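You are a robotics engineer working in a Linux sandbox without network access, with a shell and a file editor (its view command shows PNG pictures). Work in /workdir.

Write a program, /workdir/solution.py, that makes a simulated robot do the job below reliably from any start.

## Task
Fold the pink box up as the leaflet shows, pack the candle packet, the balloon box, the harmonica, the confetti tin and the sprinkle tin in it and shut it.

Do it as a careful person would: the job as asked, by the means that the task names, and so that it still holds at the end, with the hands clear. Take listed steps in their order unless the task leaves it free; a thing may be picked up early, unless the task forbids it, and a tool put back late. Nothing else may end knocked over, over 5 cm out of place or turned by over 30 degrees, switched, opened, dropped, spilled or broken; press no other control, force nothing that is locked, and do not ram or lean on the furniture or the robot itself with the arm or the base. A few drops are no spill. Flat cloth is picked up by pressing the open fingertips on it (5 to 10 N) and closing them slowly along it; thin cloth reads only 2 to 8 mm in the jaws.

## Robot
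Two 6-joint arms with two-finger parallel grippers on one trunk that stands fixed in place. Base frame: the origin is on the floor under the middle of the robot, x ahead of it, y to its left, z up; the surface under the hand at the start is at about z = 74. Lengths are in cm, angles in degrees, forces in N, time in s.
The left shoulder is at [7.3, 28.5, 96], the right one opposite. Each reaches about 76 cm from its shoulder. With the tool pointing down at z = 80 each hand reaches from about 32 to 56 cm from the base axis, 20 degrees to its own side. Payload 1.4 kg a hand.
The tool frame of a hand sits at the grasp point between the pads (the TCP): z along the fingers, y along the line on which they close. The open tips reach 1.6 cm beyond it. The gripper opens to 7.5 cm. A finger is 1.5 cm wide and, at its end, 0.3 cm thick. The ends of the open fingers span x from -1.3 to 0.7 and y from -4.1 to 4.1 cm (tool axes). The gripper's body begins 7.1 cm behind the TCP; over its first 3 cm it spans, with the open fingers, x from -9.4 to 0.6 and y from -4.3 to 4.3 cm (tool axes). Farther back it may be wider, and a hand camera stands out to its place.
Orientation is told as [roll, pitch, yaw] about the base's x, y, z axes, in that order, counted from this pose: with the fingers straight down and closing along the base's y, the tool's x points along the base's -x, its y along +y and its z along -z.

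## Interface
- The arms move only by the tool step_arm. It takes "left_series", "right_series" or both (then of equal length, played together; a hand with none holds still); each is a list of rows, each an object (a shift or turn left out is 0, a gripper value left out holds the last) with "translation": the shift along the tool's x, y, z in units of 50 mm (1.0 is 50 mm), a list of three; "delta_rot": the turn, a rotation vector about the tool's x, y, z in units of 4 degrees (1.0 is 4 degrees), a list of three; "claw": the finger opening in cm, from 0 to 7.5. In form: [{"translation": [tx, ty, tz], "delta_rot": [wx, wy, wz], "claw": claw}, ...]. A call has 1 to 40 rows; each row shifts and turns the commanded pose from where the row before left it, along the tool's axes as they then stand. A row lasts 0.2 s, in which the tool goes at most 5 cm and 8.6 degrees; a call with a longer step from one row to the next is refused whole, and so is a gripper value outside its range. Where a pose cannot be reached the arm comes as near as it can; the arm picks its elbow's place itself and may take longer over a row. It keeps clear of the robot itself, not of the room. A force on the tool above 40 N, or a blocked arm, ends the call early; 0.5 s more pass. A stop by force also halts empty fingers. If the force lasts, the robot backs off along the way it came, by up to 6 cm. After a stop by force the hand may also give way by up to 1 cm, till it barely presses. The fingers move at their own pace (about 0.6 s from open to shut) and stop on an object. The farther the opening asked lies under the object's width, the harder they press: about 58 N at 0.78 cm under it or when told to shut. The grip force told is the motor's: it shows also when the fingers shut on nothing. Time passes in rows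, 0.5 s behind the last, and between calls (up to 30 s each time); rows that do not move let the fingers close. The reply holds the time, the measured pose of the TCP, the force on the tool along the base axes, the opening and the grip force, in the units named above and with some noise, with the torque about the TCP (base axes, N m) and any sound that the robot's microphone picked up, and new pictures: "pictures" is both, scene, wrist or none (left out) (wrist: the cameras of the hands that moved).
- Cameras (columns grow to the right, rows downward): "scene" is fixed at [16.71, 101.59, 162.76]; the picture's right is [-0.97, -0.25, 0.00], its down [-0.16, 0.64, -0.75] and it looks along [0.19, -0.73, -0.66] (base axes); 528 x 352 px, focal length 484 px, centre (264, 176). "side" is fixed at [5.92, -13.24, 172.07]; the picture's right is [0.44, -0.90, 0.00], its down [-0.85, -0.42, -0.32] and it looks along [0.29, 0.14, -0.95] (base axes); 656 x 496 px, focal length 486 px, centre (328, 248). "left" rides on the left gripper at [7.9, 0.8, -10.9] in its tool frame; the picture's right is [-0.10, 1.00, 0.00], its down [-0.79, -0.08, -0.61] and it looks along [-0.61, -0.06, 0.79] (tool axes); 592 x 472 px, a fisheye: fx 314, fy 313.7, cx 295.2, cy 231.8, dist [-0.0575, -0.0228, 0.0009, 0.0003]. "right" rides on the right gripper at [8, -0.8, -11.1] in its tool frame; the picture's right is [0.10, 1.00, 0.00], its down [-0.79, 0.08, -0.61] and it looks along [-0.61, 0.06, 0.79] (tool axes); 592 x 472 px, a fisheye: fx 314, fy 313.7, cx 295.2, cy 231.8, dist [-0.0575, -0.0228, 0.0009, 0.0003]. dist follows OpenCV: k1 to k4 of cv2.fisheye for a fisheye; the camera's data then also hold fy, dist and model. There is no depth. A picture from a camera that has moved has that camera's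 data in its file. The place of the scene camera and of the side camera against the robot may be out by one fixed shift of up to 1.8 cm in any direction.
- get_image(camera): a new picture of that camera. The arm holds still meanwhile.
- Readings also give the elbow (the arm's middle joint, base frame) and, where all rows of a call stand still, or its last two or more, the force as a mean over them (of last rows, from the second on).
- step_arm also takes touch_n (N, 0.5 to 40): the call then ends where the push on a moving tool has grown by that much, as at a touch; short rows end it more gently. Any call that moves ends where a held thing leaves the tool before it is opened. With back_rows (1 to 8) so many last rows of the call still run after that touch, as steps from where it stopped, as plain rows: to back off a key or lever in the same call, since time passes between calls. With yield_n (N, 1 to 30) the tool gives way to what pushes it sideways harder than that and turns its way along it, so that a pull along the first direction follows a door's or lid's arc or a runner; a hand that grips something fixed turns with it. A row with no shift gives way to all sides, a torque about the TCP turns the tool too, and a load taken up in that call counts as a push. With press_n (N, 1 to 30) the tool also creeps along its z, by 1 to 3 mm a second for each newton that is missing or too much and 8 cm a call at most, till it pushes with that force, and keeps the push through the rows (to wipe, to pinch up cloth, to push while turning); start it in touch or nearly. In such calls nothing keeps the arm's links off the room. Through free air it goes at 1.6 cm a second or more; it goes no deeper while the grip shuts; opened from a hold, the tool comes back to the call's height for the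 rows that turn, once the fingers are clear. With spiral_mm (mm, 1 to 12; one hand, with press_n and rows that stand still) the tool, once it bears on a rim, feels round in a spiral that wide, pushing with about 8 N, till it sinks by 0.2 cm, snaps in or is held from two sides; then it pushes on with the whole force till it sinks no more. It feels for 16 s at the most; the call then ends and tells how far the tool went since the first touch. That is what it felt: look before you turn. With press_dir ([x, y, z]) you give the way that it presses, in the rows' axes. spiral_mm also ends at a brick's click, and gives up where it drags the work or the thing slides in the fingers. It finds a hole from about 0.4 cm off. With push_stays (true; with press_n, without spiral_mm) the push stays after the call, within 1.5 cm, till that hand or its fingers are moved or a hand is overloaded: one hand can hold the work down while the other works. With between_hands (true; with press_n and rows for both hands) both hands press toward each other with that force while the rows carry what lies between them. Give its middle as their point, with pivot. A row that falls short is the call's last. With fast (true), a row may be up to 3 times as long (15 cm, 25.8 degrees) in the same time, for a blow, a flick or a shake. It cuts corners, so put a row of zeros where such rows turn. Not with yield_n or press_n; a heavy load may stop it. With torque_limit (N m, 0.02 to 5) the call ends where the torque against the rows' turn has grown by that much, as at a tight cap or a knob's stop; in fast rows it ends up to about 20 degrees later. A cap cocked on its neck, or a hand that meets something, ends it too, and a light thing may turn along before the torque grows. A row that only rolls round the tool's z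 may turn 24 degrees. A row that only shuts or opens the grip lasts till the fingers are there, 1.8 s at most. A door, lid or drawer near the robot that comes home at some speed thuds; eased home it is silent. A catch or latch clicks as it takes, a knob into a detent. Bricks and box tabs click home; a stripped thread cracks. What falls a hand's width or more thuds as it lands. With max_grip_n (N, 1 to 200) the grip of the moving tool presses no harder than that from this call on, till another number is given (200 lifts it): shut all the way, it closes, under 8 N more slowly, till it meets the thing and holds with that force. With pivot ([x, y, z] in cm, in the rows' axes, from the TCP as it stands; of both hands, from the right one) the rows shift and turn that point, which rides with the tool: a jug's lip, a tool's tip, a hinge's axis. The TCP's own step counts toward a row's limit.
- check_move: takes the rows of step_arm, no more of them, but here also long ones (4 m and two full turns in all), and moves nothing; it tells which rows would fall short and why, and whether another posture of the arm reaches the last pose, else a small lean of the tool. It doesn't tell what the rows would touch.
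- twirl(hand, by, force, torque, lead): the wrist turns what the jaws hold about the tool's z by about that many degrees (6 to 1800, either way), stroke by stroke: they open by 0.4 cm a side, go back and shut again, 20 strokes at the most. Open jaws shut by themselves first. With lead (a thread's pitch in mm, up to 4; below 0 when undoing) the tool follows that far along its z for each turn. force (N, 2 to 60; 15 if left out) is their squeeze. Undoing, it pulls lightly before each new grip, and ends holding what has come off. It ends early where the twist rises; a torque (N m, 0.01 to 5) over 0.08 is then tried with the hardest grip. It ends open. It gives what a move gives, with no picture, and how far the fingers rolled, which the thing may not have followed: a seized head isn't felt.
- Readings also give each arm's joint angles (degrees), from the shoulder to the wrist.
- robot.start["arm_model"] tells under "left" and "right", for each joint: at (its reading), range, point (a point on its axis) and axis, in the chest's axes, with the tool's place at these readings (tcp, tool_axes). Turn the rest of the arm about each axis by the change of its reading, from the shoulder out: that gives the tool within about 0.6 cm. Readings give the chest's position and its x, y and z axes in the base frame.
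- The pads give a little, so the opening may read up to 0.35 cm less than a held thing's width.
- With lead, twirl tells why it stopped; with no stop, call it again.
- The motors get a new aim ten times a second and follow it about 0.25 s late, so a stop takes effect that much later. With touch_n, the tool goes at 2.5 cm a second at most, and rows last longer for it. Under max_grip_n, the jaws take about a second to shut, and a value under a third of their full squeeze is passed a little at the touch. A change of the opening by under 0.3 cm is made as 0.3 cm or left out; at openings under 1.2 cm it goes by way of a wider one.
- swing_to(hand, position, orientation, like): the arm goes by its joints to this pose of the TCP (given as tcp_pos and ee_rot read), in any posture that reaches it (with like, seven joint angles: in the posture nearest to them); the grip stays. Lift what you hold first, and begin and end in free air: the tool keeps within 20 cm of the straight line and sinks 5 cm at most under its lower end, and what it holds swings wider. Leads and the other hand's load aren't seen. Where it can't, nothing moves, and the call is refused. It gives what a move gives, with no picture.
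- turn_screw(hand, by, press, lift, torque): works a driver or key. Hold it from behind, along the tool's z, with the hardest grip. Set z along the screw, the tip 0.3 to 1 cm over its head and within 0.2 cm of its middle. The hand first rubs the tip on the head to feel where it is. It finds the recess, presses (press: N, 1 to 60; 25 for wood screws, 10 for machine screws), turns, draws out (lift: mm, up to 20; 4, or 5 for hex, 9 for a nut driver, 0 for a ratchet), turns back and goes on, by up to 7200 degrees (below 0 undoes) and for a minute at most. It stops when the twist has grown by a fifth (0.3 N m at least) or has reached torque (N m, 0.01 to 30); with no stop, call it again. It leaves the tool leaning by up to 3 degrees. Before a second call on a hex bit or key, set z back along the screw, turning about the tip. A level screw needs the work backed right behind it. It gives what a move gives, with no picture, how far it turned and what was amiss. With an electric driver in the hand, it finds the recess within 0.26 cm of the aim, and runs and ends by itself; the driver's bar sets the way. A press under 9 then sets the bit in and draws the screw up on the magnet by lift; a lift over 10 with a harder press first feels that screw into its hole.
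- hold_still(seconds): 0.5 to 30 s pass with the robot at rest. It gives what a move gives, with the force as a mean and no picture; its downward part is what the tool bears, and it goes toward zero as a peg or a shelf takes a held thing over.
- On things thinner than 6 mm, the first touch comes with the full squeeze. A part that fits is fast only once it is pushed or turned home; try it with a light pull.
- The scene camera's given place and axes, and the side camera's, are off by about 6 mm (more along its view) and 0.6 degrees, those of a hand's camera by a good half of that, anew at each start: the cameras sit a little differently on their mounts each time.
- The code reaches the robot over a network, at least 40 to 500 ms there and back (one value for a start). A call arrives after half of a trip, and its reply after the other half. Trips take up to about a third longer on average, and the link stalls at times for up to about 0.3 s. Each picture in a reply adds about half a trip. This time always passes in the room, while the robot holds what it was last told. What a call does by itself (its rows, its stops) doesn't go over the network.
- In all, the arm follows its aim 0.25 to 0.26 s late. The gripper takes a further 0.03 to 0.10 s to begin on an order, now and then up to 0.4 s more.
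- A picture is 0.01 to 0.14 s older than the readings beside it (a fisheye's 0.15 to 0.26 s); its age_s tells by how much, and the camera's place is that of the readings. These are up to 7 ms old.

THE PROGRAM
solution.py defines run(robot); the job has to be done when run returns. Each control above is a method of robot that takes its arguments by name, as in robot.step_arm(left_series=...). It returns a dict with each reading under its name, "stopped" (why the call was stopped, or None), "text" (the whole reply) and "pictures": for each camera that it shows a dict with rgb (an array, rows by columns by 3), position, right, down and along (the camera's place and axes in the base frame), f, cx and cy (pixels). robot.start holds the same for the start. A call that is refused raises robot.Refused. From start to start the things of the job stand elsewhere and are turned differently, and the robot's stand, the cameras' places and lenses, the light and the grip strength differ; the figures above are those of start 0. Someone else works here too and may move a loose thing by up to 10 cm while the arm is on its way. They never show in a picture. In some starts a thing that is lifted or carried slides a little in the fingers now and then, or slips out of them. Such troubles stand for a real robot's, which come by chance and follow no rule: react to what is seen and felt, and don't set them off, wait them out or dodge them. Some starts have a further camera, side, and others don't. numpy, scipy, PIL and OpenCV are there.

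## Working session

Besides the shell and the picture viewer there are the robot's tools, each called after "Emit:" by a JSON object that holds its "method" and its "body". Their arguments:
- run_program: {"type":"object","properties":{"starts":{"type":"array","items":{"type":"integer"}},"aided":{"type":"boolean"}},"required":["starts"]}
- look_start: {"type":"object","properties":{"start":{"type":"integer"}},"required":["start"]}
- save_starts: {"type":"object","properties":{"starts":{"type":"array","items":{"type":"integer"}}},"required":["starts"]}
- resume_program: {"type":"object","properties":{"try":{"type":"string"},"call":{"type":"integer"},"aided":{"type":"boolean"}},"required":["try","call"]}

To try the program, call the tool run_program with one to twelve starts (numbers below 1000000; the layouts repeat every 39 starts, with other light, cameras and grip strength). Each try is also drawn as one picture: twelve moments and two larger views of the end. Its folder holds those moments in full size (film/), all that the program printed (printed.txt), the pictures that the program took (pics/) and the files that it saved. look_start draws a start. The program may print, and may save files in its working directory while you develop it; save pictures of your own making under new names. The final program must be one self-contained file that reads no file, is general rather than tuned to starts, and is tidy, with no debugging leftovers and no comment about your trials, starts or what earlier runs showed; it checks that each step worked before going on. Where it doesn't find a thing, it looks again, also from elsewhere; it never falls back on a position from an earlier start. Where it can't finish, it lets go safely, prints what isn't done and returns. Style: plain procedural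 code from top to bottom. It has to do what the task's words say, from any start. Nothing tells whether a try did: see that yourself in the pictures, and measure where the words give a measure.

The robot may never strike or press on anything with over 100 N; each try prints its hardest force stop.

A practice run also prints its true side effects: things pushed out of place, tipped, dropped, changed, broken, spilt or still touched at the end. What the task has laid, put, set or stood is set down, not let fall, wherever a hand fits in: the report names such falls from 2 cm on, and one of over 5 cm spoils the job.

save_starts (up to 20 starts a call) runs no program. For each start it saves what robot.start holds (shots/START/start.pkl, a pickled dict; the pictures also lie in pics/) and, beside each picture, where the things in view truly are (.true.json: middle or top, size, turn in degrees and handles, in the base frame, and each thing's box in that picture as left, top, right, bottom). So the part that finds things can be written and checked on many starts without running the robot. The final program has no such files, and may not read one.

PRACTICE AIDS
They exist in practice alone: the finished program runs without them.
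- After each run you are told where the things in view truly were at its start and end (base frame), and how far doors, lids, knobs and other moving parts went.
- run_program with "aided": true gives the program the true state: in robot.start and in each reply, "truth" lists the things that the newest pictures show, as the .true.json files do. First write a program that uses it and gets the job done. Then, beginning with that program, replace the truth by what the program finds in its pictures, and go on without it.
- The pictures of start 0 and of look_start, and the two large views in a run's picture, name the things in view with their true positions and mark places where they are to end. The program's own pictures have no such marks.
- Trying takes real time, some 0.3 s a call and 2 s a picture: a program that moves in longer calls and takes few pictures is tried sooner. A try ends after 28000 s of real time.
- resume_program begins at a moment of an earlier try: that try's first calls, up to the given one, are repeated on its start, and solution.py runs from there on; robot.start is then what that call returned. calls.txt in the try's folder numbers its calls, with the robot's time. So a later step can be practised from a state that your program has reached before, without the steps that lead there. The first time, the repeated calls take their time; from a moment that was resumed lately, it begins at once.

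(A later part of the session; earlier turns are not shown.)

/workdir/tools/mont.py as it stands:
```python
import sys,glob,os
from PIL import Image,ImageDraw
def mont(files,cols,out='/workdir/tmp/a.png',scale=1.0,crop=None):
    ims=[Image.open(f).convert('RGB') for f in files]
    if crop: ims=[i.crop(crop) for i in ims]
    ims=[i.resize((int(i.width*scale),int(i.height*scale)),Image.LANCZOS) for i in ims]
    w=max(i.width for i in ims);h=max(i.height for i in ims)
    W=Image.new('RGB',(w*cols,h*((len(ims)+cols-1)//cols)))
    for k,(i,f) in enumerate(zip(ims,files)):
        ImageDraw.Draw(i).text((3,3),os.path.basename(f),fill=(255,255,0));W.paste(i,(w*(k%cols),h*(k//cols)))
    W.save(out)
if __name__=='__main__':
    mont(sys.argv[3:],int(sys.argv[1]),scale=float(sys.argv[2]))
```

```bash
cd /workdir && for s in 507 508; do echo == $s; grep -n -i "blocked" runs/145_start$s/calls.txt | cut -c1-200; wc -l runs/145_start$s/calls.txt; done; sed -n 1,5p runs/145_start507/calls.txt | cut -c1-200; cat src/9_dev.py
```

```text
== 507
231 runs/145_start507/calls.txt
== 508
280 runs/145_start508/calls.txt
1 0.8 s swing_to
2 1.6 s swing_to
3 4.4 s step_arm
4 4.5 s get_image
5 6.6 s step_arm


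# ================================================================ DEV ONLY
import pickle, os, time, traceback
np.set_printoptions(precision=1, suppress=True, linewidth=200, legacy='1.25')
NAME = {'sideL': 'left side', 'sideR': 'right side', 'front earL': 'left front ear', 'front earR': 'right front ear', 'back earL': 'left back ear',
        'back earR': 'right back ear', 'front': 'front wall', 'top': 'wall top', 'inner': 'inner wall', 'back': 'back wall', 'lid': 'lid',
        'flap': 'lid flap', 'wingL': 'left lid wing', 'wingR': 'right lid wing'}
SHORT = {n: n.replace('front ear', 'fe').replace('back ear', 'be').replace('side', 's').replace('wing', 'w').replace('front', 'fr').replace('inner', 'in') for n in NAME}


class Rec:
    def __init__(s, r):
        s.angles = {}; s.r, s.start, s.Refused, s.n, s.f, s.truth = r, r.start, r.Refused, 0, open('log.pkl', 'wb'), r.start.get('truth')

    def note(s, *what):
        pickle.dump(what, s.f); s.f.flush()

    def __getattr__(s, name):
        def call(**k):
            rep = getattr(s.r, name)(**k); s.n += 1
            s.truth = rep.get('truth') or s.truth
            s.angles.update(true_angles())
            s.note('call', s.n, name, k, {a: b for a, b in rep.items() if a != 'pictures'})
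            if rep.get('heard'): log(f"<{rep['heard']}>")
            if rep.get('stopped'): log(f"<STOP {s.n} {rep['stopped'][:70]}>")
            return rep
        return call


def log(*a):
    print(*a, end=' ', file=LOG, flush=True)


def truth():
    return {t['name'].replace('pink box ', ''): t for t in robot.truth or []}


def true_box():
    b = truth().get('pink box')
    return b and frame(rz(b['yaw']), [*b['centre'][:2], TABLE])


def true_angles():
    t = truth()
    return {n: t[m]['now'] for n, m in NAME.items() if m in t}


def snap(kind, hand, names, picture, **more):
    robot.note(kind, robot.n, hand, names, dict(eye=eye(hand), tool=where(hand), box=world['box'].copy(), angles=dict(world['angles']), claw=opening(hand),
               other=where(other(hand)), other_claw=opening(other(hand)), gauge=world.get('gauge'), truth=robot.truth, lens=arm[hand]['lens'], step=world.get('step'), **more))


def true_look(hand, *names, **k):
    send()
    picture = take(hand); snap('look', hand, names, picture)
    if true_box() is not None:
        world['box'] = world['gauge'] @ true_box()
    world['angles'].update(robot.angles)
    names = [k for m in names for k in (('top',) if m == 'hood' else (m,))]; b = truth().get('pink box')
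    log(f"[{robot.n}", *[f"{SHORT[k]}={true_angles()[k]:.0f}" if k in true_angles() else SHORT[k] + '?' for k in names],
        '?' if not b else '@%.0f,%.0f/%.0f' % (*b['centre'][:2], b['yaw']) + (f" tilt{b['tilt']}" if b['tilt'] > 1 else '') + ']')


_fit_box = fit_box
def fit_box(*a):
    r = _fit_box(*a); world['quality'] = r[2], r[3]; return r


_look, _take = look, take
def take(hand):
    picture = _take(hand)
    if 'looking' in world: snap('look', hand, world['looking'][0], picture, real=1, or_else=world['looking'][1])
    return picture


def look(hand, *names, or_else=()):
    world['looking'] = names, or_else; send(); n = robot.n
    try: picture = _look(hand, *names, or_else=or_else)
    except Trouble: log('[LOST', *world['quality'], ']'); raise
    finally: del world['looking']
    world.setdefault('gauge', np.eye(4)); t = true_angles(); B = true_box(); names = [('top' if m == 'hood' else m) for m in names]; o = []
    for k in PANELS:
        off = k in t and abs(t[k] - angle(k)) > (3 if k in names else 9)
        if k in names or off: o.append(f'{SHORT[k]}={angle(k):.0f}' + (f'({t[k]:.0f})' if off else ''))
    e = 0 if B is None else np.linalg.norm((world['gauge'] @ B - world['box'])[:2, 3]); h, m = world['quality']
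    place = '@%.0f,%.0f/%.0f' % (*world['box'][:2, 3], yaw_of(world['box']))
    o += [place] * (place != world.get('told')) + ['e%.1f' % e] * int(e > .55) + [f'q{h}/{m}'] * int(h < 2 * m) + ['again'] * (robot.n > n + 1); world['told'] = place
    if o: log(f'[{robot.n}', ' '.join(o) + ']')
    return picture


def true_find_blank():
    world['box'] = true_box(); world['places'] = [world['box']]
    x = world['box'][0, 3]; world['lane'] = float(max(min(x + 3, 40), 37, x - 10.5))


_calibrate = calibrate
def calibrate():
    _calibrate()
    if true_box() is not None: world['gauge'] = world['box'] @ inv(true_box())
    log('c')


_note_things = note_things
def note_things(picture, hand):
    snap('things', hand, (), picture) if 'box' in world else None
    before = dict(world['things']); r = _note_things(picture, hand); t = truth()
    if world['step'] != 'prepare':
        log('(' + ' '.join(f"{n[:3]}" + ('' if n not in t else '%.1f' % np.linalg.norm(world['things'][n][:2, 3] - put(world.get('gauge', np.eye(4)), t[n]['centre'])[:2])) for n in r) + ')')
    return r


WATCHING = []
def traced(fn):
    def wrap(*a, **k):
        log(fn.__name__ + ('' if not a or not isinstance(a[0], str) else '(' + a[0] + ')'))
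        on = fn.__name__ in WATCH
        if not DRY and not any(arm[h]['rows'] for h in HANDS) and fn.__name__ not in ('swing', 'recover'): save(f'{robot.n}_{fn.__name__}')
        if on: WATCHING.append(fn.__name__)
        try: r = fn(*a, **k)
        finally:
            if on: WATCHING.pop()
        if isinstance(r, float): log(f'>{r:.0f}')
        return r
    wrap.__name__ = fn.__name__
    return wrap


_send = send
def send(*a, **k):
    hands = [h for h in HANDS if arm[h]['rows']]
    if not (WATCHING and hands) or DRY: return _send(*a, **k)
    _send(*a, **k); h = hands[0]; robot.get_image(camera=SPY or h); t = true_angles(); b = truth().get('pink box'); n = world['now']
    B = world['gauge'] @ true_box() if b else world['box']
    log(f"\n  <{robot.n}", *[f"{SHORT[k]}={t[k]:.0f}" for k in SHOW if k in t], '' if not b else '@%.1f,%.1f/%.0f t%d' % (*b['centre'][:2], b['yaw'], b['tilt']),
        h[0], put(inv(B) @ where(h), [0, 0, 1.6]), 'F', -np.round(B[:3, :3].T @ n[h + '_contact_force']), 'w%.1f>' % n[h + '_grip_width'])


for _n in 'drag_box pull_thing shut_lid prise stroke carry sweep_ear anchor crease_front hold_front stand_near_side stand_far_side regrip_front lid_is_shut roll_hood squeeze_front catch_tabs press_home hold_side free_side tuck_ear lift_lid stand_lid push_lid recover swing move_thing scan_table hook_front'.split():
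    if _n in globals(): globals()[_n] = traced(globals()[_n])


def save(name):
    pickle.dump((arm, {**world, 'now': {k: v for k, v in world['now'].items() if k != 'pictures'}}, robot.n), open(name + '.ck', 'wb'))


def restore(path):
    a, w, robot.n = pickle.load(open('/workdir/runs/' + path + '.ck', 'rb'))
    arm.update(a); world.update(w)
    for h in HANDS: arm[h].setdefault('base', np.zeros(3))
    if 'table' in world and 'near' not in world: world['near'], world['far'] = table_edges()
    if 'left_tcp_pos' in robot.start: world['now'] = robot.start


def run(the_robot):
    global robot, LOG
    LOG = open('trace.txt', 'w'); robot = Rec(the_robot); steps = STEPS
    names = [s.__name__ for s in STEPS]
    if RESUME:
        restore(RESUME); tag = RESUME.split('/')[1]
        steps = STEPS[names.index(tag) + 1:] if tag in names else ([first] if 'first' in globals() else []) + STEPS[names.index(world['step']) + ('first' in globals()):]
    try:
        for step in steps:
            world['step'] = step.__name__; log(f'\n{step.__name__.upper()} {robot.n}:'); step(); send(); save(step.__name__)
            if step.__name__ == UNTIL: break
        print('end', robot.n, {SHORT[k]: round(v) for k, v in world['angles'].items()})
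    except (Trouble, Unfinished) as why:
        log('\nFAILED', why, [f.name for f in traceback.extract_tb(why.__traceback__)][1:]); print('FAILED in', world['step'], robot.n, str(why)[:100])
        if not DRY: recover()
DRY = False
_print = print
def print(*a, **k):
    (_print if 'file' in k or a[0] == 'end' or a[0] == 'FAILED in' else lambda *a: log('{', str(a[0])[:90], '}'))(*a, **k)
```

```bash
cd /workdir && export OMP_NUM_THREADS=1 OPENBLAS_NUM_THREADS=1 && python tools/build.py until=close_front watch=crease_front,hold_front show=front,top,inner && cat tools/build.py | head -40 && ls runs/145_start507/pics | tail -40 | tr '\n' ' '
```

```text
"""build.py [final] [resume=RUN/STEP] [until=STEP] [true=look,find_blank] [extra=file]"""
import sys,glob
o=dict(a.split('=') if '=' in a else (a,1) for a in sys.argv[1:])
s=''.join(open(f).read() for f in sorted(glob.glob('/workdir/src/[1-8]_*.py')))
if 'final' not in o:
    s+=open('/workdir/src/9_dev.py').read()+f"RESUME={o.get('resume')!r};UNTIL={o.get('until')!r};WATCH={o.get('watch','').split(',')!r};SPY={o.get('spy')!r};SHOW={o.get('show','front,top,inner,sideL,sideR').replace('_',' ').split(',')!r}\n"
    for n in filter(None,o.get('true','').split(',')): s+=f'{n}=true_{n}\n'
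    if 'extra' in o: s+=open(o['extra']).read()
open('/workdir/solution.py','w').write(s)
160_left.json 160_left.png 163_left.json 163_left.png 165_left.json 165_left.png 167_left.json 167_left.png 171_right.json 171_right.png 173_right.json 173_right.png 175_right.json 175_right.png 178_right.json 178_right.png 180_right.json 180_right.png 182_right.json 182_right.png 186_left.json 186_left.png 189_right.json 189_right.png 200_right.json 200_right.png 213_left.json 213_left.png 215_left.json 215_left.png 218_right.json 218_right.png 233_left.json 233_left.png 237_right.json 237_right.png 252_left.json 252_left.png 255_right.json 255_right.png 
```

Emit:
{"method": "run_program", "body": {"starts": [507,508], "aided": true}}

```text
start 507: the program ran to its end; ended at 616 s after 283 calls; force stops 1, the hardest at 40 N; side effects: none; picture: runs/146_start507/film.png
truly, at the start (base frame, cm): pink box middle [39.1, 12.3, 74.1], turned -16.0 degrees; candle packet middle [27.5, -11.7, 74.8], turned 117.0 degrees; pink box inside top [39.1, 12.4, 74.3], turned -16.0 degrees; balloon box middle [37.3, -28.3, 74.9], turned -47.0 degrees; harmonica middle [35.4, -16.1, 74.8], turned -105.0 degrees; confetti tin middle [50.6, -19.9, 74.8], turned 65.0 degrees; sprinkle tin middle [29.3, -25.9, 74.9], turned -146.0 degrees; pink box left front ear middle [25.5, 7.0, 74.1], turned to 0.0 degrees (shut 90.0, open 0.0); pink box inner wall middle [35.5, -0.4, 74.1], turned to 0.0 degrees (shut 90.0, open 0.0); pink box wall top middle [36.1, 1.8, 74.1], turned to -0.0 degrees (shut 90.0, open 0.0); pink box front wall middle [36.7, 4.0, 74.1], turned to -0.0 degrees (shut 90.0, open 0.0); pink box left side middle [27.9, 15.4, 74.1], turned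 to 0.0 degrees (shut 90.0, open 0.0); pink box right front ear middle [47.9, 0.7, 74.1], turned to 0.0 degrees (shut 90.0, open 0.0); pink box left back ear middle [30.2, 23.6, 74.1], turned to 0.0 degrees (shut 90.0, open 0.0); pink box back wall middle [41.4, 20.6, 74.1], turned to -0.0 degrees (shut 90.0, open 0.0); pink box right side middle [50.2, 9.2, 74.1], turned to 0.0 degrees (shut 90.0, open 0.0)
truly, at the end (base frame, cm): pink box middle [41.0, 13.7, 74.2], turned 2.0 degrees; candle packet middle [27.5, -11.7, 74.8], turned 117.0 degrees; pink box inside top [40.9, 13.9, 74.3], turned 2.0 degrees; balloon box middle [37.3, -28.3, 74.9], turned -47.0 degrees; harmonica middle [35.4, -16.1, 74.8], turned -105.0 degrees; confetti tin middle [50.6, -19.9, 74.8], turned 65.0 degrees; sprinkle tin middle [29.3, -25.9, 74.9], turned -146.0 degrees; pink box wall top middle [41.1, 7.4, 78.1], turned to 90.6 degrees (shut 90.0, open 0.0); pink box inner wall middle [41.1, 7.8, 76.1], turned to 88.3 degrees (shut 90.0, open 0.0); pink box front wall middle [41.1, 7.1, 76.1], turned to 89.2 degrees (shut 90.0, open 0.0); pink box right front ear middle [48.4, 7.6, 76.1], turned to 89.5 degrees (shut 90.0, open 0.0); pink box left side middle [31.3, 13.5, 76.1], turned to 89.0 degrees (shut 90.0, open 0.0); pink box right side middle [50.6, 14.0, 76.1], turned to 89.0 degrees (shut 90.0, open 0.0); pink box back wall middle [40.7, 22.4, 74.2], turned to -0.0 degrees (shut 90.0, open 0.0); pink box left back ear middle [31.0, 22.0, 76.1], turned to 0.0 degrees (shut 90.0, open 0.0); pink box right back ear middle [50.4, 22.6, 76.1], turned to 0.6 degrees (shut 90.0, open 0.0)
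truly, parts that move: pink box left front ear turns from 90 (shut) to 0 (open) degrees: 0 at the start, 0 to 117.2 on the way, 89.5 at the end; pink box inner wall turns from 90 (shut) to 0 (open) degrees: 0 at the start, -2.3 to 110.1 on the way, 88.3 at the end; pink box wall top turns from 90 (shut) to 0 (open) degrees: -0 at the start, -0 to 98.1 on the way, 90.6 at the end; pink box front wall turns from 90 (shut) to 0 (open) degrees: -0 at the start, -0.2 to 91.9 on the way, 89.2 at the end; pink box left side turns from 90 (shut) to 0 (open) degrees: 0 at the start, 0 to 90 on the way, 89 at the end; pink box right front ear turns from 90 (shut) to 0 (open) degrees: 0 at the start, 0 to 106.9 on the way, 89.5 at the end; pink box left back ear turns from 90 (shut) to 0 (open) degrees: 0 at the start, 0 to 0 on the way, 0 at the end; pink box back wall turns from 90 (shut) to 0 (open) degrees: -0 at the start, -0.1 to 1.5 on the way, -0 at the end
end 283 {'sL': 89, 'sR': 89, 'feL': 90, 'feR': 90, 'top': 90, 'fr': 89, 'in': 89}

start 508: the program ran to its end; ended at 725 s after 295 calls; force stops 0; side effects: none; picture: runs/146_start508/film.png
truly, at the start (base frame, cm): pink box middle [54.2, 20.1, 74.1], turned 21.0 degrees; candle packet middle [36.5, 9.7, 74.8], turned 161.0 degrees; pink box inside top [54.2, 20.3, 74.3], turned 21.0 degrees; balloon box middle [47.4, -10.9, 74.9], turned 4.0 degrees; harmonica middle [48.6, -23.4, 74.8], turned 78.0 degrees; confetti tin middle [34.4, -20.0, 74.8], turned -144.0 degrees; sprinkle tin middle [44.6, -0.2, 74.9], turned 165.0 degrees; pink box left side middle [43.4, 16.0, 74.1], turned to 0.0 degrees (shut 90.0, open 0.0); pink box left back ear middle [40.4, 24.0, 74.1], turned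 to 0.0 degrees (shut 90.0, open 0.0); pink box left front ear middle [46.5, 7.8, 74.1], turned to 0.0 degrees (shut 90.0, open 0.0); pink box left lid wing middle [38.3, 32.2, 74.1], turned to 0.0 degrees (shut 90.0, open 0.0); pink box back wall middle [51.2, 28.2, 74.1], turned to -0.0 degrees (shut 90.0, open 0.0); pink box front wall middle [57.3, 12.0, 74.1], turned to -0.0 degrees (shut 90.0, open 0.0); pink box lid middle [48.3, 35.7, 74.1], turned to -0.0 degrees (shut 90.0, open 0.0); pink box wall top middle [58.1, 9.9, 74.1], turned to -0.0 degrees (shut 90.0, open 0.0); pink box inner wall middle [58.9, 7.8, 74.1], turned to 0.0 degrees (shut 90.0, open 0.0)
truly, at the end (base frame, cm): pink box middle [41.3, 13.9, 74.2], turned 2.0 degrees; candle packet middle [43.7, -32.0, 74.8], turned 87.0 degrees; pink box inside top [41.3, 14.1, 74.3], turned 2.0 degrees; balloon box middle [47.4, -10.9, 74.9], turned 4.0 degrees; harmonica middle [48.6, -23.4, 74.8], turned 78.0 degrees; confetti tin middle [34.4, -20.0, 74.8], turned -144.0 degrees; sprinkle tin middle [36.1, -38.1, 74.9], turned 150.0 degrees; pink box wall top middle [41.5, 7.6, 78.1], turned to 89.0 degrees (shut 90.0, open 0.0); pink box inner wall middle [41.5, 8.0, 76.2], turned to 89.9 degrees (shut 90.0, open 0.0); pink box front wall middle [41.5, 7.2, 76.1], turned to 89.2 degrees (shut 90.0, open 0.0); pink box right front ear middle [48.8, 7.8, 76.1], turned to 89.5 degrees (shut 90.0, open 0.0); pink box left front ear middle [34.2, 7.4, 76.1], turned to 89.5 degrees (shut 90.0, open 0.0); pink box right side middle [51.0, 14.2, 76.1], turned to 88.9 degrees (shut 90.0, open 0.0); pink box left side middle [31.6, 13.6, 76.1], turned to 88.8 degrees (shut 90.0, open 0.0); pink box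 back wall middle [41.0, 22.5, 74.2], turned to -0.1 degrees (shut 90.0, open 0.0); pink box right back ear middle [50.7, 22.8, 76.1], turned to 0.1 degrees (shut 90.0, open 0.0)
truly, parts that move: pink box left side turns from 90 (shut) to 0 (open) degrees: 0 at the start, 0 to 88.8 on the way, 88.8 at the end; pink box left back ear turns from 90 (shut) to 0 (open) degrees: 0 at the start, 0 to 0.1 on the way, 0.1 at the end; pink box left front ear turns from 90 (shut) to 0 (open) degrees: 0 at the start, 0 to 117 on the way, 89.5 at the end; pink box left lid wing turns from 90 (shut) to 0 (open) degrees: 0 at the start, 0 to 0 on the way, 0 at the end; pink box back wall turns from 90 (shut) to 0 (open) degrees: -0 at the start, -0.2 to 1.1 on the way, -0.1 at the end; pink box front wall turns from 90 (shut) to 0 (open) degrees: -0 at the start, -0 to 90.7 on the way, 89.2 at the end; pink box lid turns from 90 (shut) to 0 (open) degrees: -0 at the start, -0 to 0.1 on the way, 0 at the end; pink box wall top turns from 90 (shut) to 0 (open) degrees: -0 at the start, -0 to 89 on the way, 89 at the end
end 295 {'sL': 89, 'sR': 89, 'feL': 90, 'feR': 90, 'top': 90, 'fr': 89, 'in': 89}
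```

```bash
cd /workdir && for s in 507 508; do echo == $s; sed -n '/CLOSE_FRONT/,$p' runs/146_start$s/trace.txt | cut -c1-420 | head -40; done; echo; sed -n 160,200p runs/145_start507/calls.txt | tr '\n' ';'; echo; sed -n 186,235p runs/145_start508/calls.txt | tr '\n' ';'
```

```text
== 507
CLOSE_FRONT 150: carry(sideL) [155 sL=54 @41,14/1] c c c c c c c c c anchor crease_front 
  <180 fr=0 top=50 in=1 @41.1,14.0/1 t0 r [ -0.3 -13.6   8. ] F [-0. -0. -1.] w4.5> [181 @40,13/1 e1.0] 
  <183 fr=0 top=50 in=1 @41.1,14.0/1 t0 r [ -1.1 -12.2   1.2] F [ 0.  1. -1.] w2.6> 
  <185 fr=0 top=50 in=1 @41.1,14.0/1 t0 r [ -0.7 -11.9   1.5] F [ 1. -0. -1.] w2.6> 
  <187 fr=0 top=50 in=1 @41.1,14.0/1 t0 r [ -0.9 -12.1   1.3] F [-1.  0. -1.] w2.6> 
  <189 fr=-0 top=48 in=3 @41.1,14.0/1 t0 r [ -0.9 -11.8   1.5] F [-1.  0. -2.] w0.2> swing(right) 
  <191 fr=9 top=49 in=1 @41.1,14.0/1 t0 r [ -0.8 -11.5   2.3] F [-1. -1.  4.] w0.2> 
  <193 fr=18 top=52 in=1 @41.1,14.0/1 t1 r [ -0.8 -10.8   3.6] F [3. 3. 4.] w0.2> 
  <195 fr=30 top=53 in=0 @41.1,14.0/1 t1 r [ -0.8 -10.1   4.4] F [1. 4. 4.] w0.2> 
  <197 fr=47 top=47 in=-1 @41.1,14.0/1 t0 r [-0.8 -9.   5. ] F [0. 4. 3.] w0.2> 
  <199 fr=53 top=47 in=-1 @41.1,14.0/1 t0 r [-0.8 -8.5  5.2] F [1. 6. 2.] w0.2> 
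  <201 fr=57 top=43 in=-2 @41.1,14.0/1 t0 r [-0.8 -8.2  5.4] F [-0.  6.  0.] w0.2> >75 hold_front 
  <203 fr=27 top=47 in=0 @41.1,14.0/1 t0 r [-1.  -9.   8.7] F [ 2.  2. -1.] w7.5> [204 @41,14/1] 
  <206 fr=27 top=47 in=0 @41.1,14.0/1 t0 r [-0.2 -7.9  2.6] F [ 1.  1. -0.] w7.5> 
  <208 fr=26 top=47 in=0 @41.1,14.0/1 t0 r [-0.2 -6.5  2.2] F [1. 1. 0.] w7.5> 
  <210 fr=45 top=47 in=0 @41.1,14.0/1 t0 r [-0.2 -5.5  2.5] F [ 2.  6. -2.] w7.5> 
  <212 fr=64 top=46 in=0 @41.1,14.0/1 t0 r [-0.1 -4.9  2.5] F [ 2. 10. -3.] w6.5> 
  <214 fr=92 top=39 in=0 @41.1,14.0/1 t0 r [ 0.  -3.6  2.2] F [ 2.  9. -5.] w5.4> 
  <216 fr=91 top=40 in=0 @41.1,14.0/1 t0 r [-0.  -3.6  1.1] F [ 2.  7. -6.] w5.4> 
  <218 fr=90 top=47 in=1 @41.1,14.0/1 t0 r [-0.4 -4.3  0.1] F [ -2.  -3. -14.] w5.4> stand_near_side stand_far_side [227 sL=76] [234 sR=76] roll_hood swing(left) >222 squeeze_front <STOP 256 stopped in row 5 (right hand): the held thing left the tool; the comma> catch_tabs <click, click> press_home [276 @41,14/2] 
== 508
CLOSE_FRONT 168: carry(sideL) [173 sL=54 @41,14/1] c c c c c c c c c anchor [195 @41,14/2] crease_front 
  <198 fr=0 top=44 in=2 @41.5,14.2/1 t0 r [ -0.4 -13.9   7.8] F [-0.  0. -1.] w4.5> [199 @42,14/2] 
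  <201 fr=0 top=44 in=2 @41.5,14.2/1 t0 r [ -0.2 -11.5   1.1] F [ 1.  1. -1.] w2.6> 
  <203 fr=0 top=44 in=2 @41.5,14.2/1 t0 r [ -0.2 -11.3   1.2] F [-1. -0.  0.] w2.6> 
  <205 fr=0 top=44 in=2 @41.5,14.2/1 t0 r [ -0.1 -11.3   1.3] F [-0. -1.  1.] w2.6> 
  <207 fr=3 top=47 in=2 @41.5,14.2/1 t0 r [ -0.  -11.4   1.3] F [1. 0. 0.] w0.2> swing(right) 
  <209 fr=9 top=47 in=2 @41.5,14.2/1 t0 r [ -0.  -11.2   1.9] F [-0. -0.  4.] w0.2> 
  <211 fr=19 top=48 in=1 @41.5,14.2/1 t0 r [ -0.  -10.7   2.9] F [-1.  2.  5.] w0.2> 
  <213 fr=34 top=42 in=0 @41.5,14.2/1 t1 r [-0.  -9.9  4.1] F [2. 4. 3.] w0.2> 
  <215 fr=50 top=39 in=-1 @41.5,14.2/1 t0 r [-0.1 -8.9  4.6] F [1. 6. 3.] w0.2> 
  <217 fr=62 top=36 in=-2 @41.5,14.2/1 t0 r [-0.1 -8.   5.1] F [1. 7. 0.] w0.2> 
  <219 fr=68 top=31 in=-3 @41.5,14.2/1 t0 r [-0.1 -7.5  5.3] F [0. 7. 2.] w0.2> >75 hold_front 
  <221 fr=32 top=41 in=1 @41.5,14.2/1 t0 r [ 0.  -8.4  8.5] F [ 2.  2. -0.] w7.5> [222 @41,14/1] 
  <224 fr=32 top=41 in=1 @41.5,14.2/1 t0 r [-0.3 -7.6  2.5] F [ 0.  1. -1.] w7.5> 
  <226 fr=33 top=41 in=1 @41.5,14.2/1 t0 r [-0.3 -6.   2.2] F [ 2.  2. -1.] w7.5> 
  <228 fr=55 top=41 in=1 @41.5,14.2/1 t0 r [-0.3 -4.8  2.6] F [ 2.  6. -0.] w7.5> 
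  <230 fr=78 top=39 in=1 @41.5,14.2/1 t0 r [-0.2 -4.1  2.6] F [ 2.  7. -3.] w6.4> 
  <232 fr=90 top=36 in=1 @41.5,14.2/1 t0 r [-0.1 -3.7  2.2] F [ 2.  8. -4.] w5.5> 
  <234 fr=91 top=36 in=1 @41.5,14.2/1 t0 r [ 0.2 -3.6  1.3] F [ 2.  8. -6.] w5.5> 
  <236 fr=88 top=47 in=4 @41.5,14.2/1 t0 r [-0.4 -4.3  0.2] F [ -1.  -2. -15.] w5.5> stand_near_side stand_far_side [244 sL=76] [251 sR=76] roll_hood swing(left) >221 squeeze_front <STOP 268 stopped in row 5 (right hand): the held thing left the tool; the comma> <STOP 271 stopped in row 9 (right hand): the held thing left the tool; the comma> <STOP 272 stopped in row 1 (right hand): the held thing left the tool; the 

160 412.0 s step_arm;161 413.6 s step_arm;162 415.1 s step_arm;163 419.5 s step_arm;164 419.6 s get_image;165 421.8 s step_arm;166 423.4 s step_arm;167 425.4 s step_arm;168 428.4 s step_arm;169 431.4 s step_arm;170 432.2 s swing_to;171 433.0 s swing_to;172 436.8 s step_arm;173 442.8 s step_arm;174 446.4 s step_arm;175 447.4 s step_arm;176 447.5 s get_image;177 451.3 s step_arm;178 451.3 s get_image;179 455.2 s step_arm;180 459.6 s step_arm;181 459.7 s get_image;182 462.3 s step_arm;183 463.2 s step_arm;184 464.2 s step_arm;185 465.2 s step_arm;186 466.9 s step_arm;187 468.5 s step_arm;188 471.5 s step_arm;189 474.5 s step_arm;190 475.2 s swing_to;191 476.0 s swing_to;192 479.9 s step_arm;193 485.7 s step_arm;194 488.7 s step_arm;195 488.8 s get_image;196 492.2 s step_arm;197 496.6 s step_arm;198 496.6 s get_image;199 499.2 s step_arm;200 500.2 s step_arm;
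186 513.1 s step_arm;187 513.5 s get_image;188 518.4 s step_arm;189 518.6 s get_image;190 525.8 s step_arm;191 526.1 s get_image;192 532.8 s step_arm;193 533.1 s get_image;194 538.9 s step_arm;195 539.2 s get_image;196 543.9 s step_arm;197 544.2 s get_image;198 551.7 s step_arm;199 555.0 s step_arm;200 555.3 s get_image;201 559.0 s step_arm;202 563.4 s step_arm;203 563.7 s get_image;204 566.6 s step_arm;205 567.8 s step_arm;206 569.6 s step_arm;207 571.4 s step_arm;208 573.2 s step_arm;209 575.0 s step_arm;210 576.8 s step_arm;211 578.6 s step_arm;212 583.3 s step_arm;213 583.5 s get_image;214 586.0 s step_arm;215 587.9 s step_arm;216 589.9 s step_arm;217 593.1 s step_arm;218 596.3 s step_arm;219 597.4 s swing_to;220 598.4 s swing_to;221 602.4 s step_arm;222 608.7 s step_arm;223 612.5 s step_arm;224 613.7 s step_arm;225 614.1 s get_image;226 618.1 s step_arm;227 618.4 s get_image;228 622.7 s step_arm;229 627.4 s step_arm;230 627.7 s get_image;231 630.6 s step_arm;232 631.8 s step_arm;233 633.0 s step_arm;234 634.1 s step_arm;235 636.1 s step_arm;
```

```bash
cd /workdir && ls runs/145_start507/pics/*.png | tail -22 | xargs -n1 basename | tr '\n' ' '; echo; ls runs/145_start508/pics/*.png | tail -22 | xargs -n1 basename | tr '\n' ' '; echo; grep -n get_image runs/145_start507/calls.txt | tail -14 | cut -d: -f2 | tr '\n' ';'; echo;  grep -n get_image runs/145_start508/calls.txt | tail -14 | cut -d: -f2| tr '\n' ';'; ls runs/145_start507/film; ls runs/146_start507/pics/*.png | tail -50 | xargs -n1 basename | tr '\n' ' '
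```

```text
155_left.png 157_left.png 160_left.png 163_left.png 165_left.png 167_left.png 171_right.png 173_right.png 175_right.png 178_right.png 180_right.png 182_right.png 186_left.png 189_right.png 200_right.png 213_left.png 215_left.png 218_right.png 233_left.png 237_right.png 252_left.png 255_right.png 
211_left.png 213_left.png 217_left.png 219_left.png 221_left.png 224_left.png 227_right.png 229_right.png 231_right.png 234_right.png 236_right.png 238_right.png 241_left.png 245_right.png 255_right.png 268_left.png 270_left.png 274_right.png 288_left.png 292_right.png 307_left.png 310_right.png 
142 367.2 s get_image;144 373.7 s get_image;146 379.4 s get_image;148 384.0 s get_image;151 394.4 s get_image;154 402.1 s get_image;164 419.6 s get_image;176 447.5 s get_image;178 451.3 s get_image;181 459.7 s get_image;195 488.8 s get_image;198 496.6 s get_image;212 525.5 s get_image;215 533.4 s get_image;
191 526.1 s get_image;193 533.1 s get_image;195 539.2 s get_image;197 544.2 s get_image;200 555.3 s get_image;203 563.7 s get_image;213 583.5 s get_image;225 614.1 s get_image;227 618.4 s get_image;230 627.7 s get_image;244 660.1 s get_image;247 668.8 s get_image;261 701.0 s get_image;264 709.7 s get_image;00_0s.png
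01_29s.png
02_62s.png
03_85s.png
04_114s.png
05_145s.png
06_192s.png
07_247s.png
08_309s.png
09_374s.png
10_467s.png
11_563s.png
139_left.png 142_left.png 147_left.png 149_left.png 155_left.png 157_left.png 159_left.png 169_left.png 172_left.png 176_left.png 179_left.png 183_left.png 186_left.png 190_left.png 192_left.png 194_left.png 197_left.png 200_right.png 202_right.png 205_right.png 207_right.png 209_right.png 211_right.png 215_left.png 218_right.png 219_right.png 221_right.png 223_right.png 225_right.png 227_right.png 229_right.png 231_right.png 233_right.png 236_right.png 238_right.png 240_right.png 242_right.png 243_right.png 245_right.png 247_right.png 249_right.png 251_right.png 253_right.png 255_right.png 257_right.png 260_left.png 267_left.png 274_left.png 319_left.png 326_left.png 
```

```bash
cd /workdir && python tools/mont.py 3 0.75 runs/145_start507/pics/189_right.png runs/145_start507/pics/200_right.png runs/145_start507/pics/213_left.png runs/145_start508/pics/245_right.png runs/145_start508/pics/255_right.png runs/145_start508/pics/268_left.png
```

```text
(no output)
```

View /workdir/tmp/a.png

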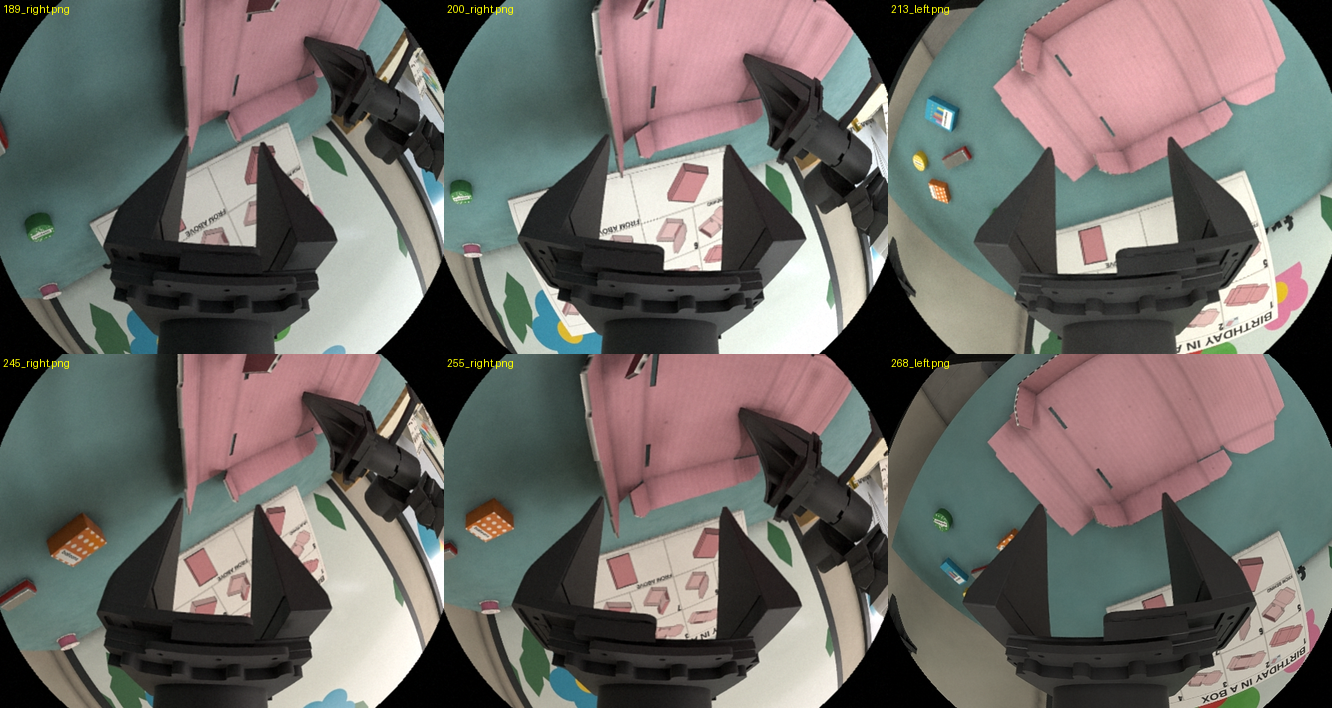

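```bash
cd /workdir && cat src/2_model.py && sed -n '/^def fit_box/,/^def calibrate/p' src/3_see.py
```

```text
# ---------------------------------------------------------------- the box

THICK = .26
WALL = 3.92


def mirrored(half):
    return half + [(-x, y) for x, y in half[::-1]]


# Each panel of the flat blank: the panel it hangs on, a point and the direction of its crease, its outline.
PANELS = {
    'base': (None, (0, 0), (1, 0), mirrored([(9.65, -6.65), (9.65, 6.65)])),
    'front': ('base', (0, -6.65), (-1, 0), mirrored([(9.75, -6.65), (9.75, -10.57)])),
    'top': ('front', (0, -10.57), (-1, 0), mirrored([(9.35, -10.57), (9.35, -11.24)])),
    'inner': ('top', (0, -11.24), (-1, 0),
              mirrored([(9.34, -11.24), (9.06, -14.92), (7.05, -14.92), (6.85, -15.23), (3.76, -15.23), (3.56, -14.92)])),
    'back': ('base', (0, 6.65), (1, 0), mirrored([(9.59, 6.65), (9.59, 10.57)])),
    'lid': ('back', (0, 10.57), (1, 0), mirrored([(9.2, 10.57), (9.2, 22.89)])),
    'flap': ('lid', (0, 22.89), (1, 0), mirrored([(8.6, 22.89), (7.46, 25.88)]))}
for sx, end in ((-1, 'L'), (1, 'R')):
    for name, parent, point, axis, outline in (
            ('side', 'base', (sx * 9.65, 0), (0, -sx), [(9.65, -6.33), (13.52, -6.33), (13.52, 6.33), (9.65, 6.33)]),
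            ('front ear', 'side' + end, (sx * 11.6, -6.33), (-1, 0),
             [(9.95, -6.33), (9.95, -11.33), (12.35, -11.33), (13.33, -9.36), (13.33, -6.33)]),
            ('back ear', 'side' + end, (sx * 11.6, 6.33), (1, 0),
             [(9.92, 6.33), (13.33, 6.33), (13.33, 8.94), (12.33, 10.94), (9.92, 10.94)]),
            ('wing', 'lid', (sx * 9.22, 17.5), (0, -sx),
             [(9.2, 11.05), (10.3, 11.6), (11.42, 12.94), (12.22, 14.6), (12.22, 21.), (9.2, 22.17)])):
        PANELS[name + end] = (parent, point, axis, [(sx * x, y) for x, y in outline])


LOCKED = {'front': 89, 'top': 90, 'inner': 89, 'sideL': 89, 'sideR': 89, 'front earL': 90, 'front earR': 90}


def angle(name):
    """How far a crease is folded; the hood is the wall top and the inner wall taken as one panel."""
    if name == 'hood':
        _, y, z = polar(.67, angle('top')) + polar(3.71, angle('top') + angle('inner'))
        return atan(z, y)
    return world['angles'].get(name, 0.)


def folded(angles):
    """For each panel the pose that takes it from the flat blank to its place, in the box's frame."""
    poses = {'base': np.eye(4)}
    for name, (parent, point, axis, _) in list(PANELS.items())[1:]:
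        pivot = (*point, THICK / 2)
        poses[name] = poses[parent] @ at(turn(np.array([*axis, 0]) * angles.get(name, 0.)), pivot, pivot)
    return poses


def crease(name, along=0.):
    """Frame of a crease: x along it, y out along the unfolded panel, z toward the inside."""
    parent, point, axis, _ = PANELS['top' if name == 'hood' else name]
    axes = np.c_[[*axis, 0.], [-axis[1], axis[0], 0], [0, 0, 1]]
    return world['box'] @ folded(world['angles'])[parent] @ frame(axes, [*point, THICK / 2]) @ frame(p=[along, 0, 0])


def polar(radius, degrees, off=0.):
    """A point of a crease's cross-section; off is its distance from the outer face of a panel at that angle."""
    return np.array([0, radius * cos(degrees) + off * sin(degrees), radius * sin(degrees) - off * cos(degrees)])


def outline_points(outline, spacing):
    """Points round an outline, anticlockwise, its corners among them."""
    corners = np.array(outline)
    if cv2.contourArea(corners.astype(np.float32), oriented=True) < 0:
        corners = corners[::-1]
    return np.concatenate([np.linspace(a, b, max(1, int(np.linalg.norm(b - a) / spacing)), endpoint=False)
                           for a, b in zip(corners, np.roll(corners, -1, 0))])


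def at_height(points, z):
    return np.c_[points, np.full(len(points), z)]


def panel_at(points):
    """The number of the panel at points of the flat blank, or -1."""
    cells = np.clip(20 * points[:, :2] + 600.5, 0, 1199).astype(int)
    return PLAN[cells[:, 1], cells[:, 0]]


def placed(poses, points, owner):
    """Points of the flat blank, each taken along with its panel."""
    return np.einsum('nij,n...j->n...i', poses[owner, :3], np.insert(points, 3, 1, -1))


def make_strips():
    """The narrow faces all round the panels, and the two slots, cut into short strips: corners, normal and panel of each."""
    strips = []
    for k, (_, _, _, outline) in enumerate(PANELS.values()):
        rim = outline_points(outline, .45)
        for a, b in zip(rim, np.roll(rim, -1, 0)):
            normal = np.array([b[1] - a[1], a[0] - b[0], 0]) / np.linalg.norm(b - a)
            strips.append(([(*a, 0), (*b, 0), (*b, THICK), (*a, THICK)], normal, k))
    for sx in (-1, 1):
        quads = [[(x, -5.75), (x + .365, -5.75), (x + .365, -6.2), (x, -6.2)] for x in np.linspace(3.5, 7.15, 10, endpoint=False)]
        for quad in quads + [np.roll(quads[k], 1, 0) for k in (0, 0, -1, -1)]:
            strips.append((at_height(np.array(quad) * [sx, 1], THICK), (0, 0, 1), 0))
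    return map(np.array, zip(*strips))


PLAN = np.full((1200, 1200), -1, np.int16)
for number, panel in enumerate(PANELS.values()):
    cv2.fillPoly(PLAN, [np.round(20 * np.array(panel[3]) + 600).astype(np.int32)], number)
STRIPS, FACING, OWNER = make_strips()
TUCKED = (FACING[:, 2] > 0) | np.isin(OWNER, [k for k, name in enumerate(PANELS) if name.startswith('front ear')])
CUT = (panel_at(STRIPS.mean(1) + .08 * FACING) < 0) | (FACING[:, 2] > 0)


def card_points(box=None):
    """Points all over the box as it now stands."""
    points = []
    for name, T in folded(world['angles']).items():
        rim = outline_points(PANELS[name][3], 1.2)
        shares = (1, .66, .33) if name == 'lid' else (1,)
        points += [put(T, at_height(rim.mean(0) + s * (rim - rim.mean(0)), THICK)) for s in shares]
    return put(world['box'] if box is None else box, np.concatenate(points))
def fit_box(picture, camera, names, or_else):
    """Camera and angles, when the named creases may have been folded to any angle, and the counts of borders that fit and do not."""
    def add_fit(camera, angles, widths):
        camera, angles, _, hits, misses = fit_edges(picture, camera, angles, loose, widths, DOUBT)
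        changes = {name: abs(a - angle(name)) for name, a in angles.items()}
        surprise = .1 * sum(changes.pop(name) for name in names) + 15 * any(by > 20 for by in changes.values())
        fits.append((hits - .7 * misses + .02 * agreement(picture, camera, angles) - surprise, camera, angles))

    def best():
        return max(fits, key=lambda fit: fit[0])[1:]

    loose = {name: 20 if name in names else .3 if name in LOCKED and angle('inner') > 80 else 3
             for name in PANELS if name in names or abs(angle(name)) > 4}
    states, guesses, fits = [{**world['angles'], **angles} for angles in ({}, *or_else)], [], []
    if names:
        guesses = [scan(picture, camera, world['angles'], names[:2])] + [{**world['angles'], names[0]: a} for a in range(8, 100, 15)]
    for angles in states + guesses:
        add_fit(slide(picture, camera, angles, 3.2), angles, (8, 5, 3))
    for name in names:
        add_fit(best()[0], scan(picture, *best(), [name]), (5, 3, 3))
    for angles in 2 * states:
        add_fit(best()[0], angles, (5, 3, 3))
    camera, angles, _, hits, misses = fit_edges(picture, *best(), loose, (3, 3), DOUBT)
    return camera, angles, hits, misses


def look(hand, *names, or_else=()):
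    """Finds anew where the box is and how far the named creases are folded; or_else lists other states that it may be in.

    Where the picture is not as expected, the hand looks again from higher up and searches more widely. Returns the picture.
    """
    send()
    names, claw = ['top' if name == 'hood' else name for name in names], arm[hand]['claw']
    for again, least in enumerate((1.2, 1., .7)):
        if again:
            go(hand, above(hand, arm[hand]['aim'], 5), claw=7.5)
            send(rest=2)
        picture, boxes = take(hand), [world['box']]
        if again:
            boxes.append(match_box(picture, eye(hand), world['box'], range(-40, 41, 4))[1])
        camera, angles, hits, misses = max((fit_box(picture, inv(box) @ eye(hand), names, or_else) for box in boxes),
                                           key=lambda fit: fit[2] - .7 * fit[3])
        if hits > max(35, least * misses):
            break
    else:
        raise Trouble('the box does not look as it should')
    if again:
        go(hand, claw=claw, rows=3)
    tips, box = put(where(hand), [0, 0, 1.6]), eye(hand) @ inv(camera)
    box = at(rz(yaw_of(box)), tips, put(inv(box), tips))
    world.update(box=frame(box[:3, :3], [*box[:2, 3], TABLE]), angles=angles)
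    return picture


def review(hand, *names, or_else=()):
    """Looks at the whole box from above."""
    place = put(world['box'], [0, -2, 17])
    poses = [at(tool(bearing(hand, place), lean), place) for lean in range(0, 60, 4)]
    hover(hand, next((T for T in poses if ease(hand, T) > 6), poses[-1]), 7.5, height=0)
    wait(hand)
    return look(hand, *names, or_else=or_else)


def tip_pixels(picture, hand):
    """Where the tips of the open fingers show in their own camera."""
    bright, tips = cv2.GaussianBlur(picture['rgb'].astype(np.float32).max(2), (0, 0), .7), []
    for x, y in np.round(project(picture, arm[hand]['given mount'], SEEN_TIPS)).astype(int):
        patch = cv2.resize(bright[y - 24:y + 40, x - 32:x + 32], None, fx=4, fy=4, interpolation=cv2.INTER_CUBIC)
        dark = patch < (np.percentile(patch[200:], 15) + np.median(patch[:120])) / 2
        count, labels, stats, _ = cv2.connectedComponentsWithStats(dark.astype(np.uint8))
        if count < 2:
            return None
        v, u = np.nonzero(labels == 1 + stats[1:, 4].argmax())
        top = v < v.min() + 12
        tips.append([x - 32.5 + (u[top].mean() + .5) / 4, y - 24.5 + (v[top].mean() + .5) / 4])
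    return np.array(tips)


def calibrate():
```

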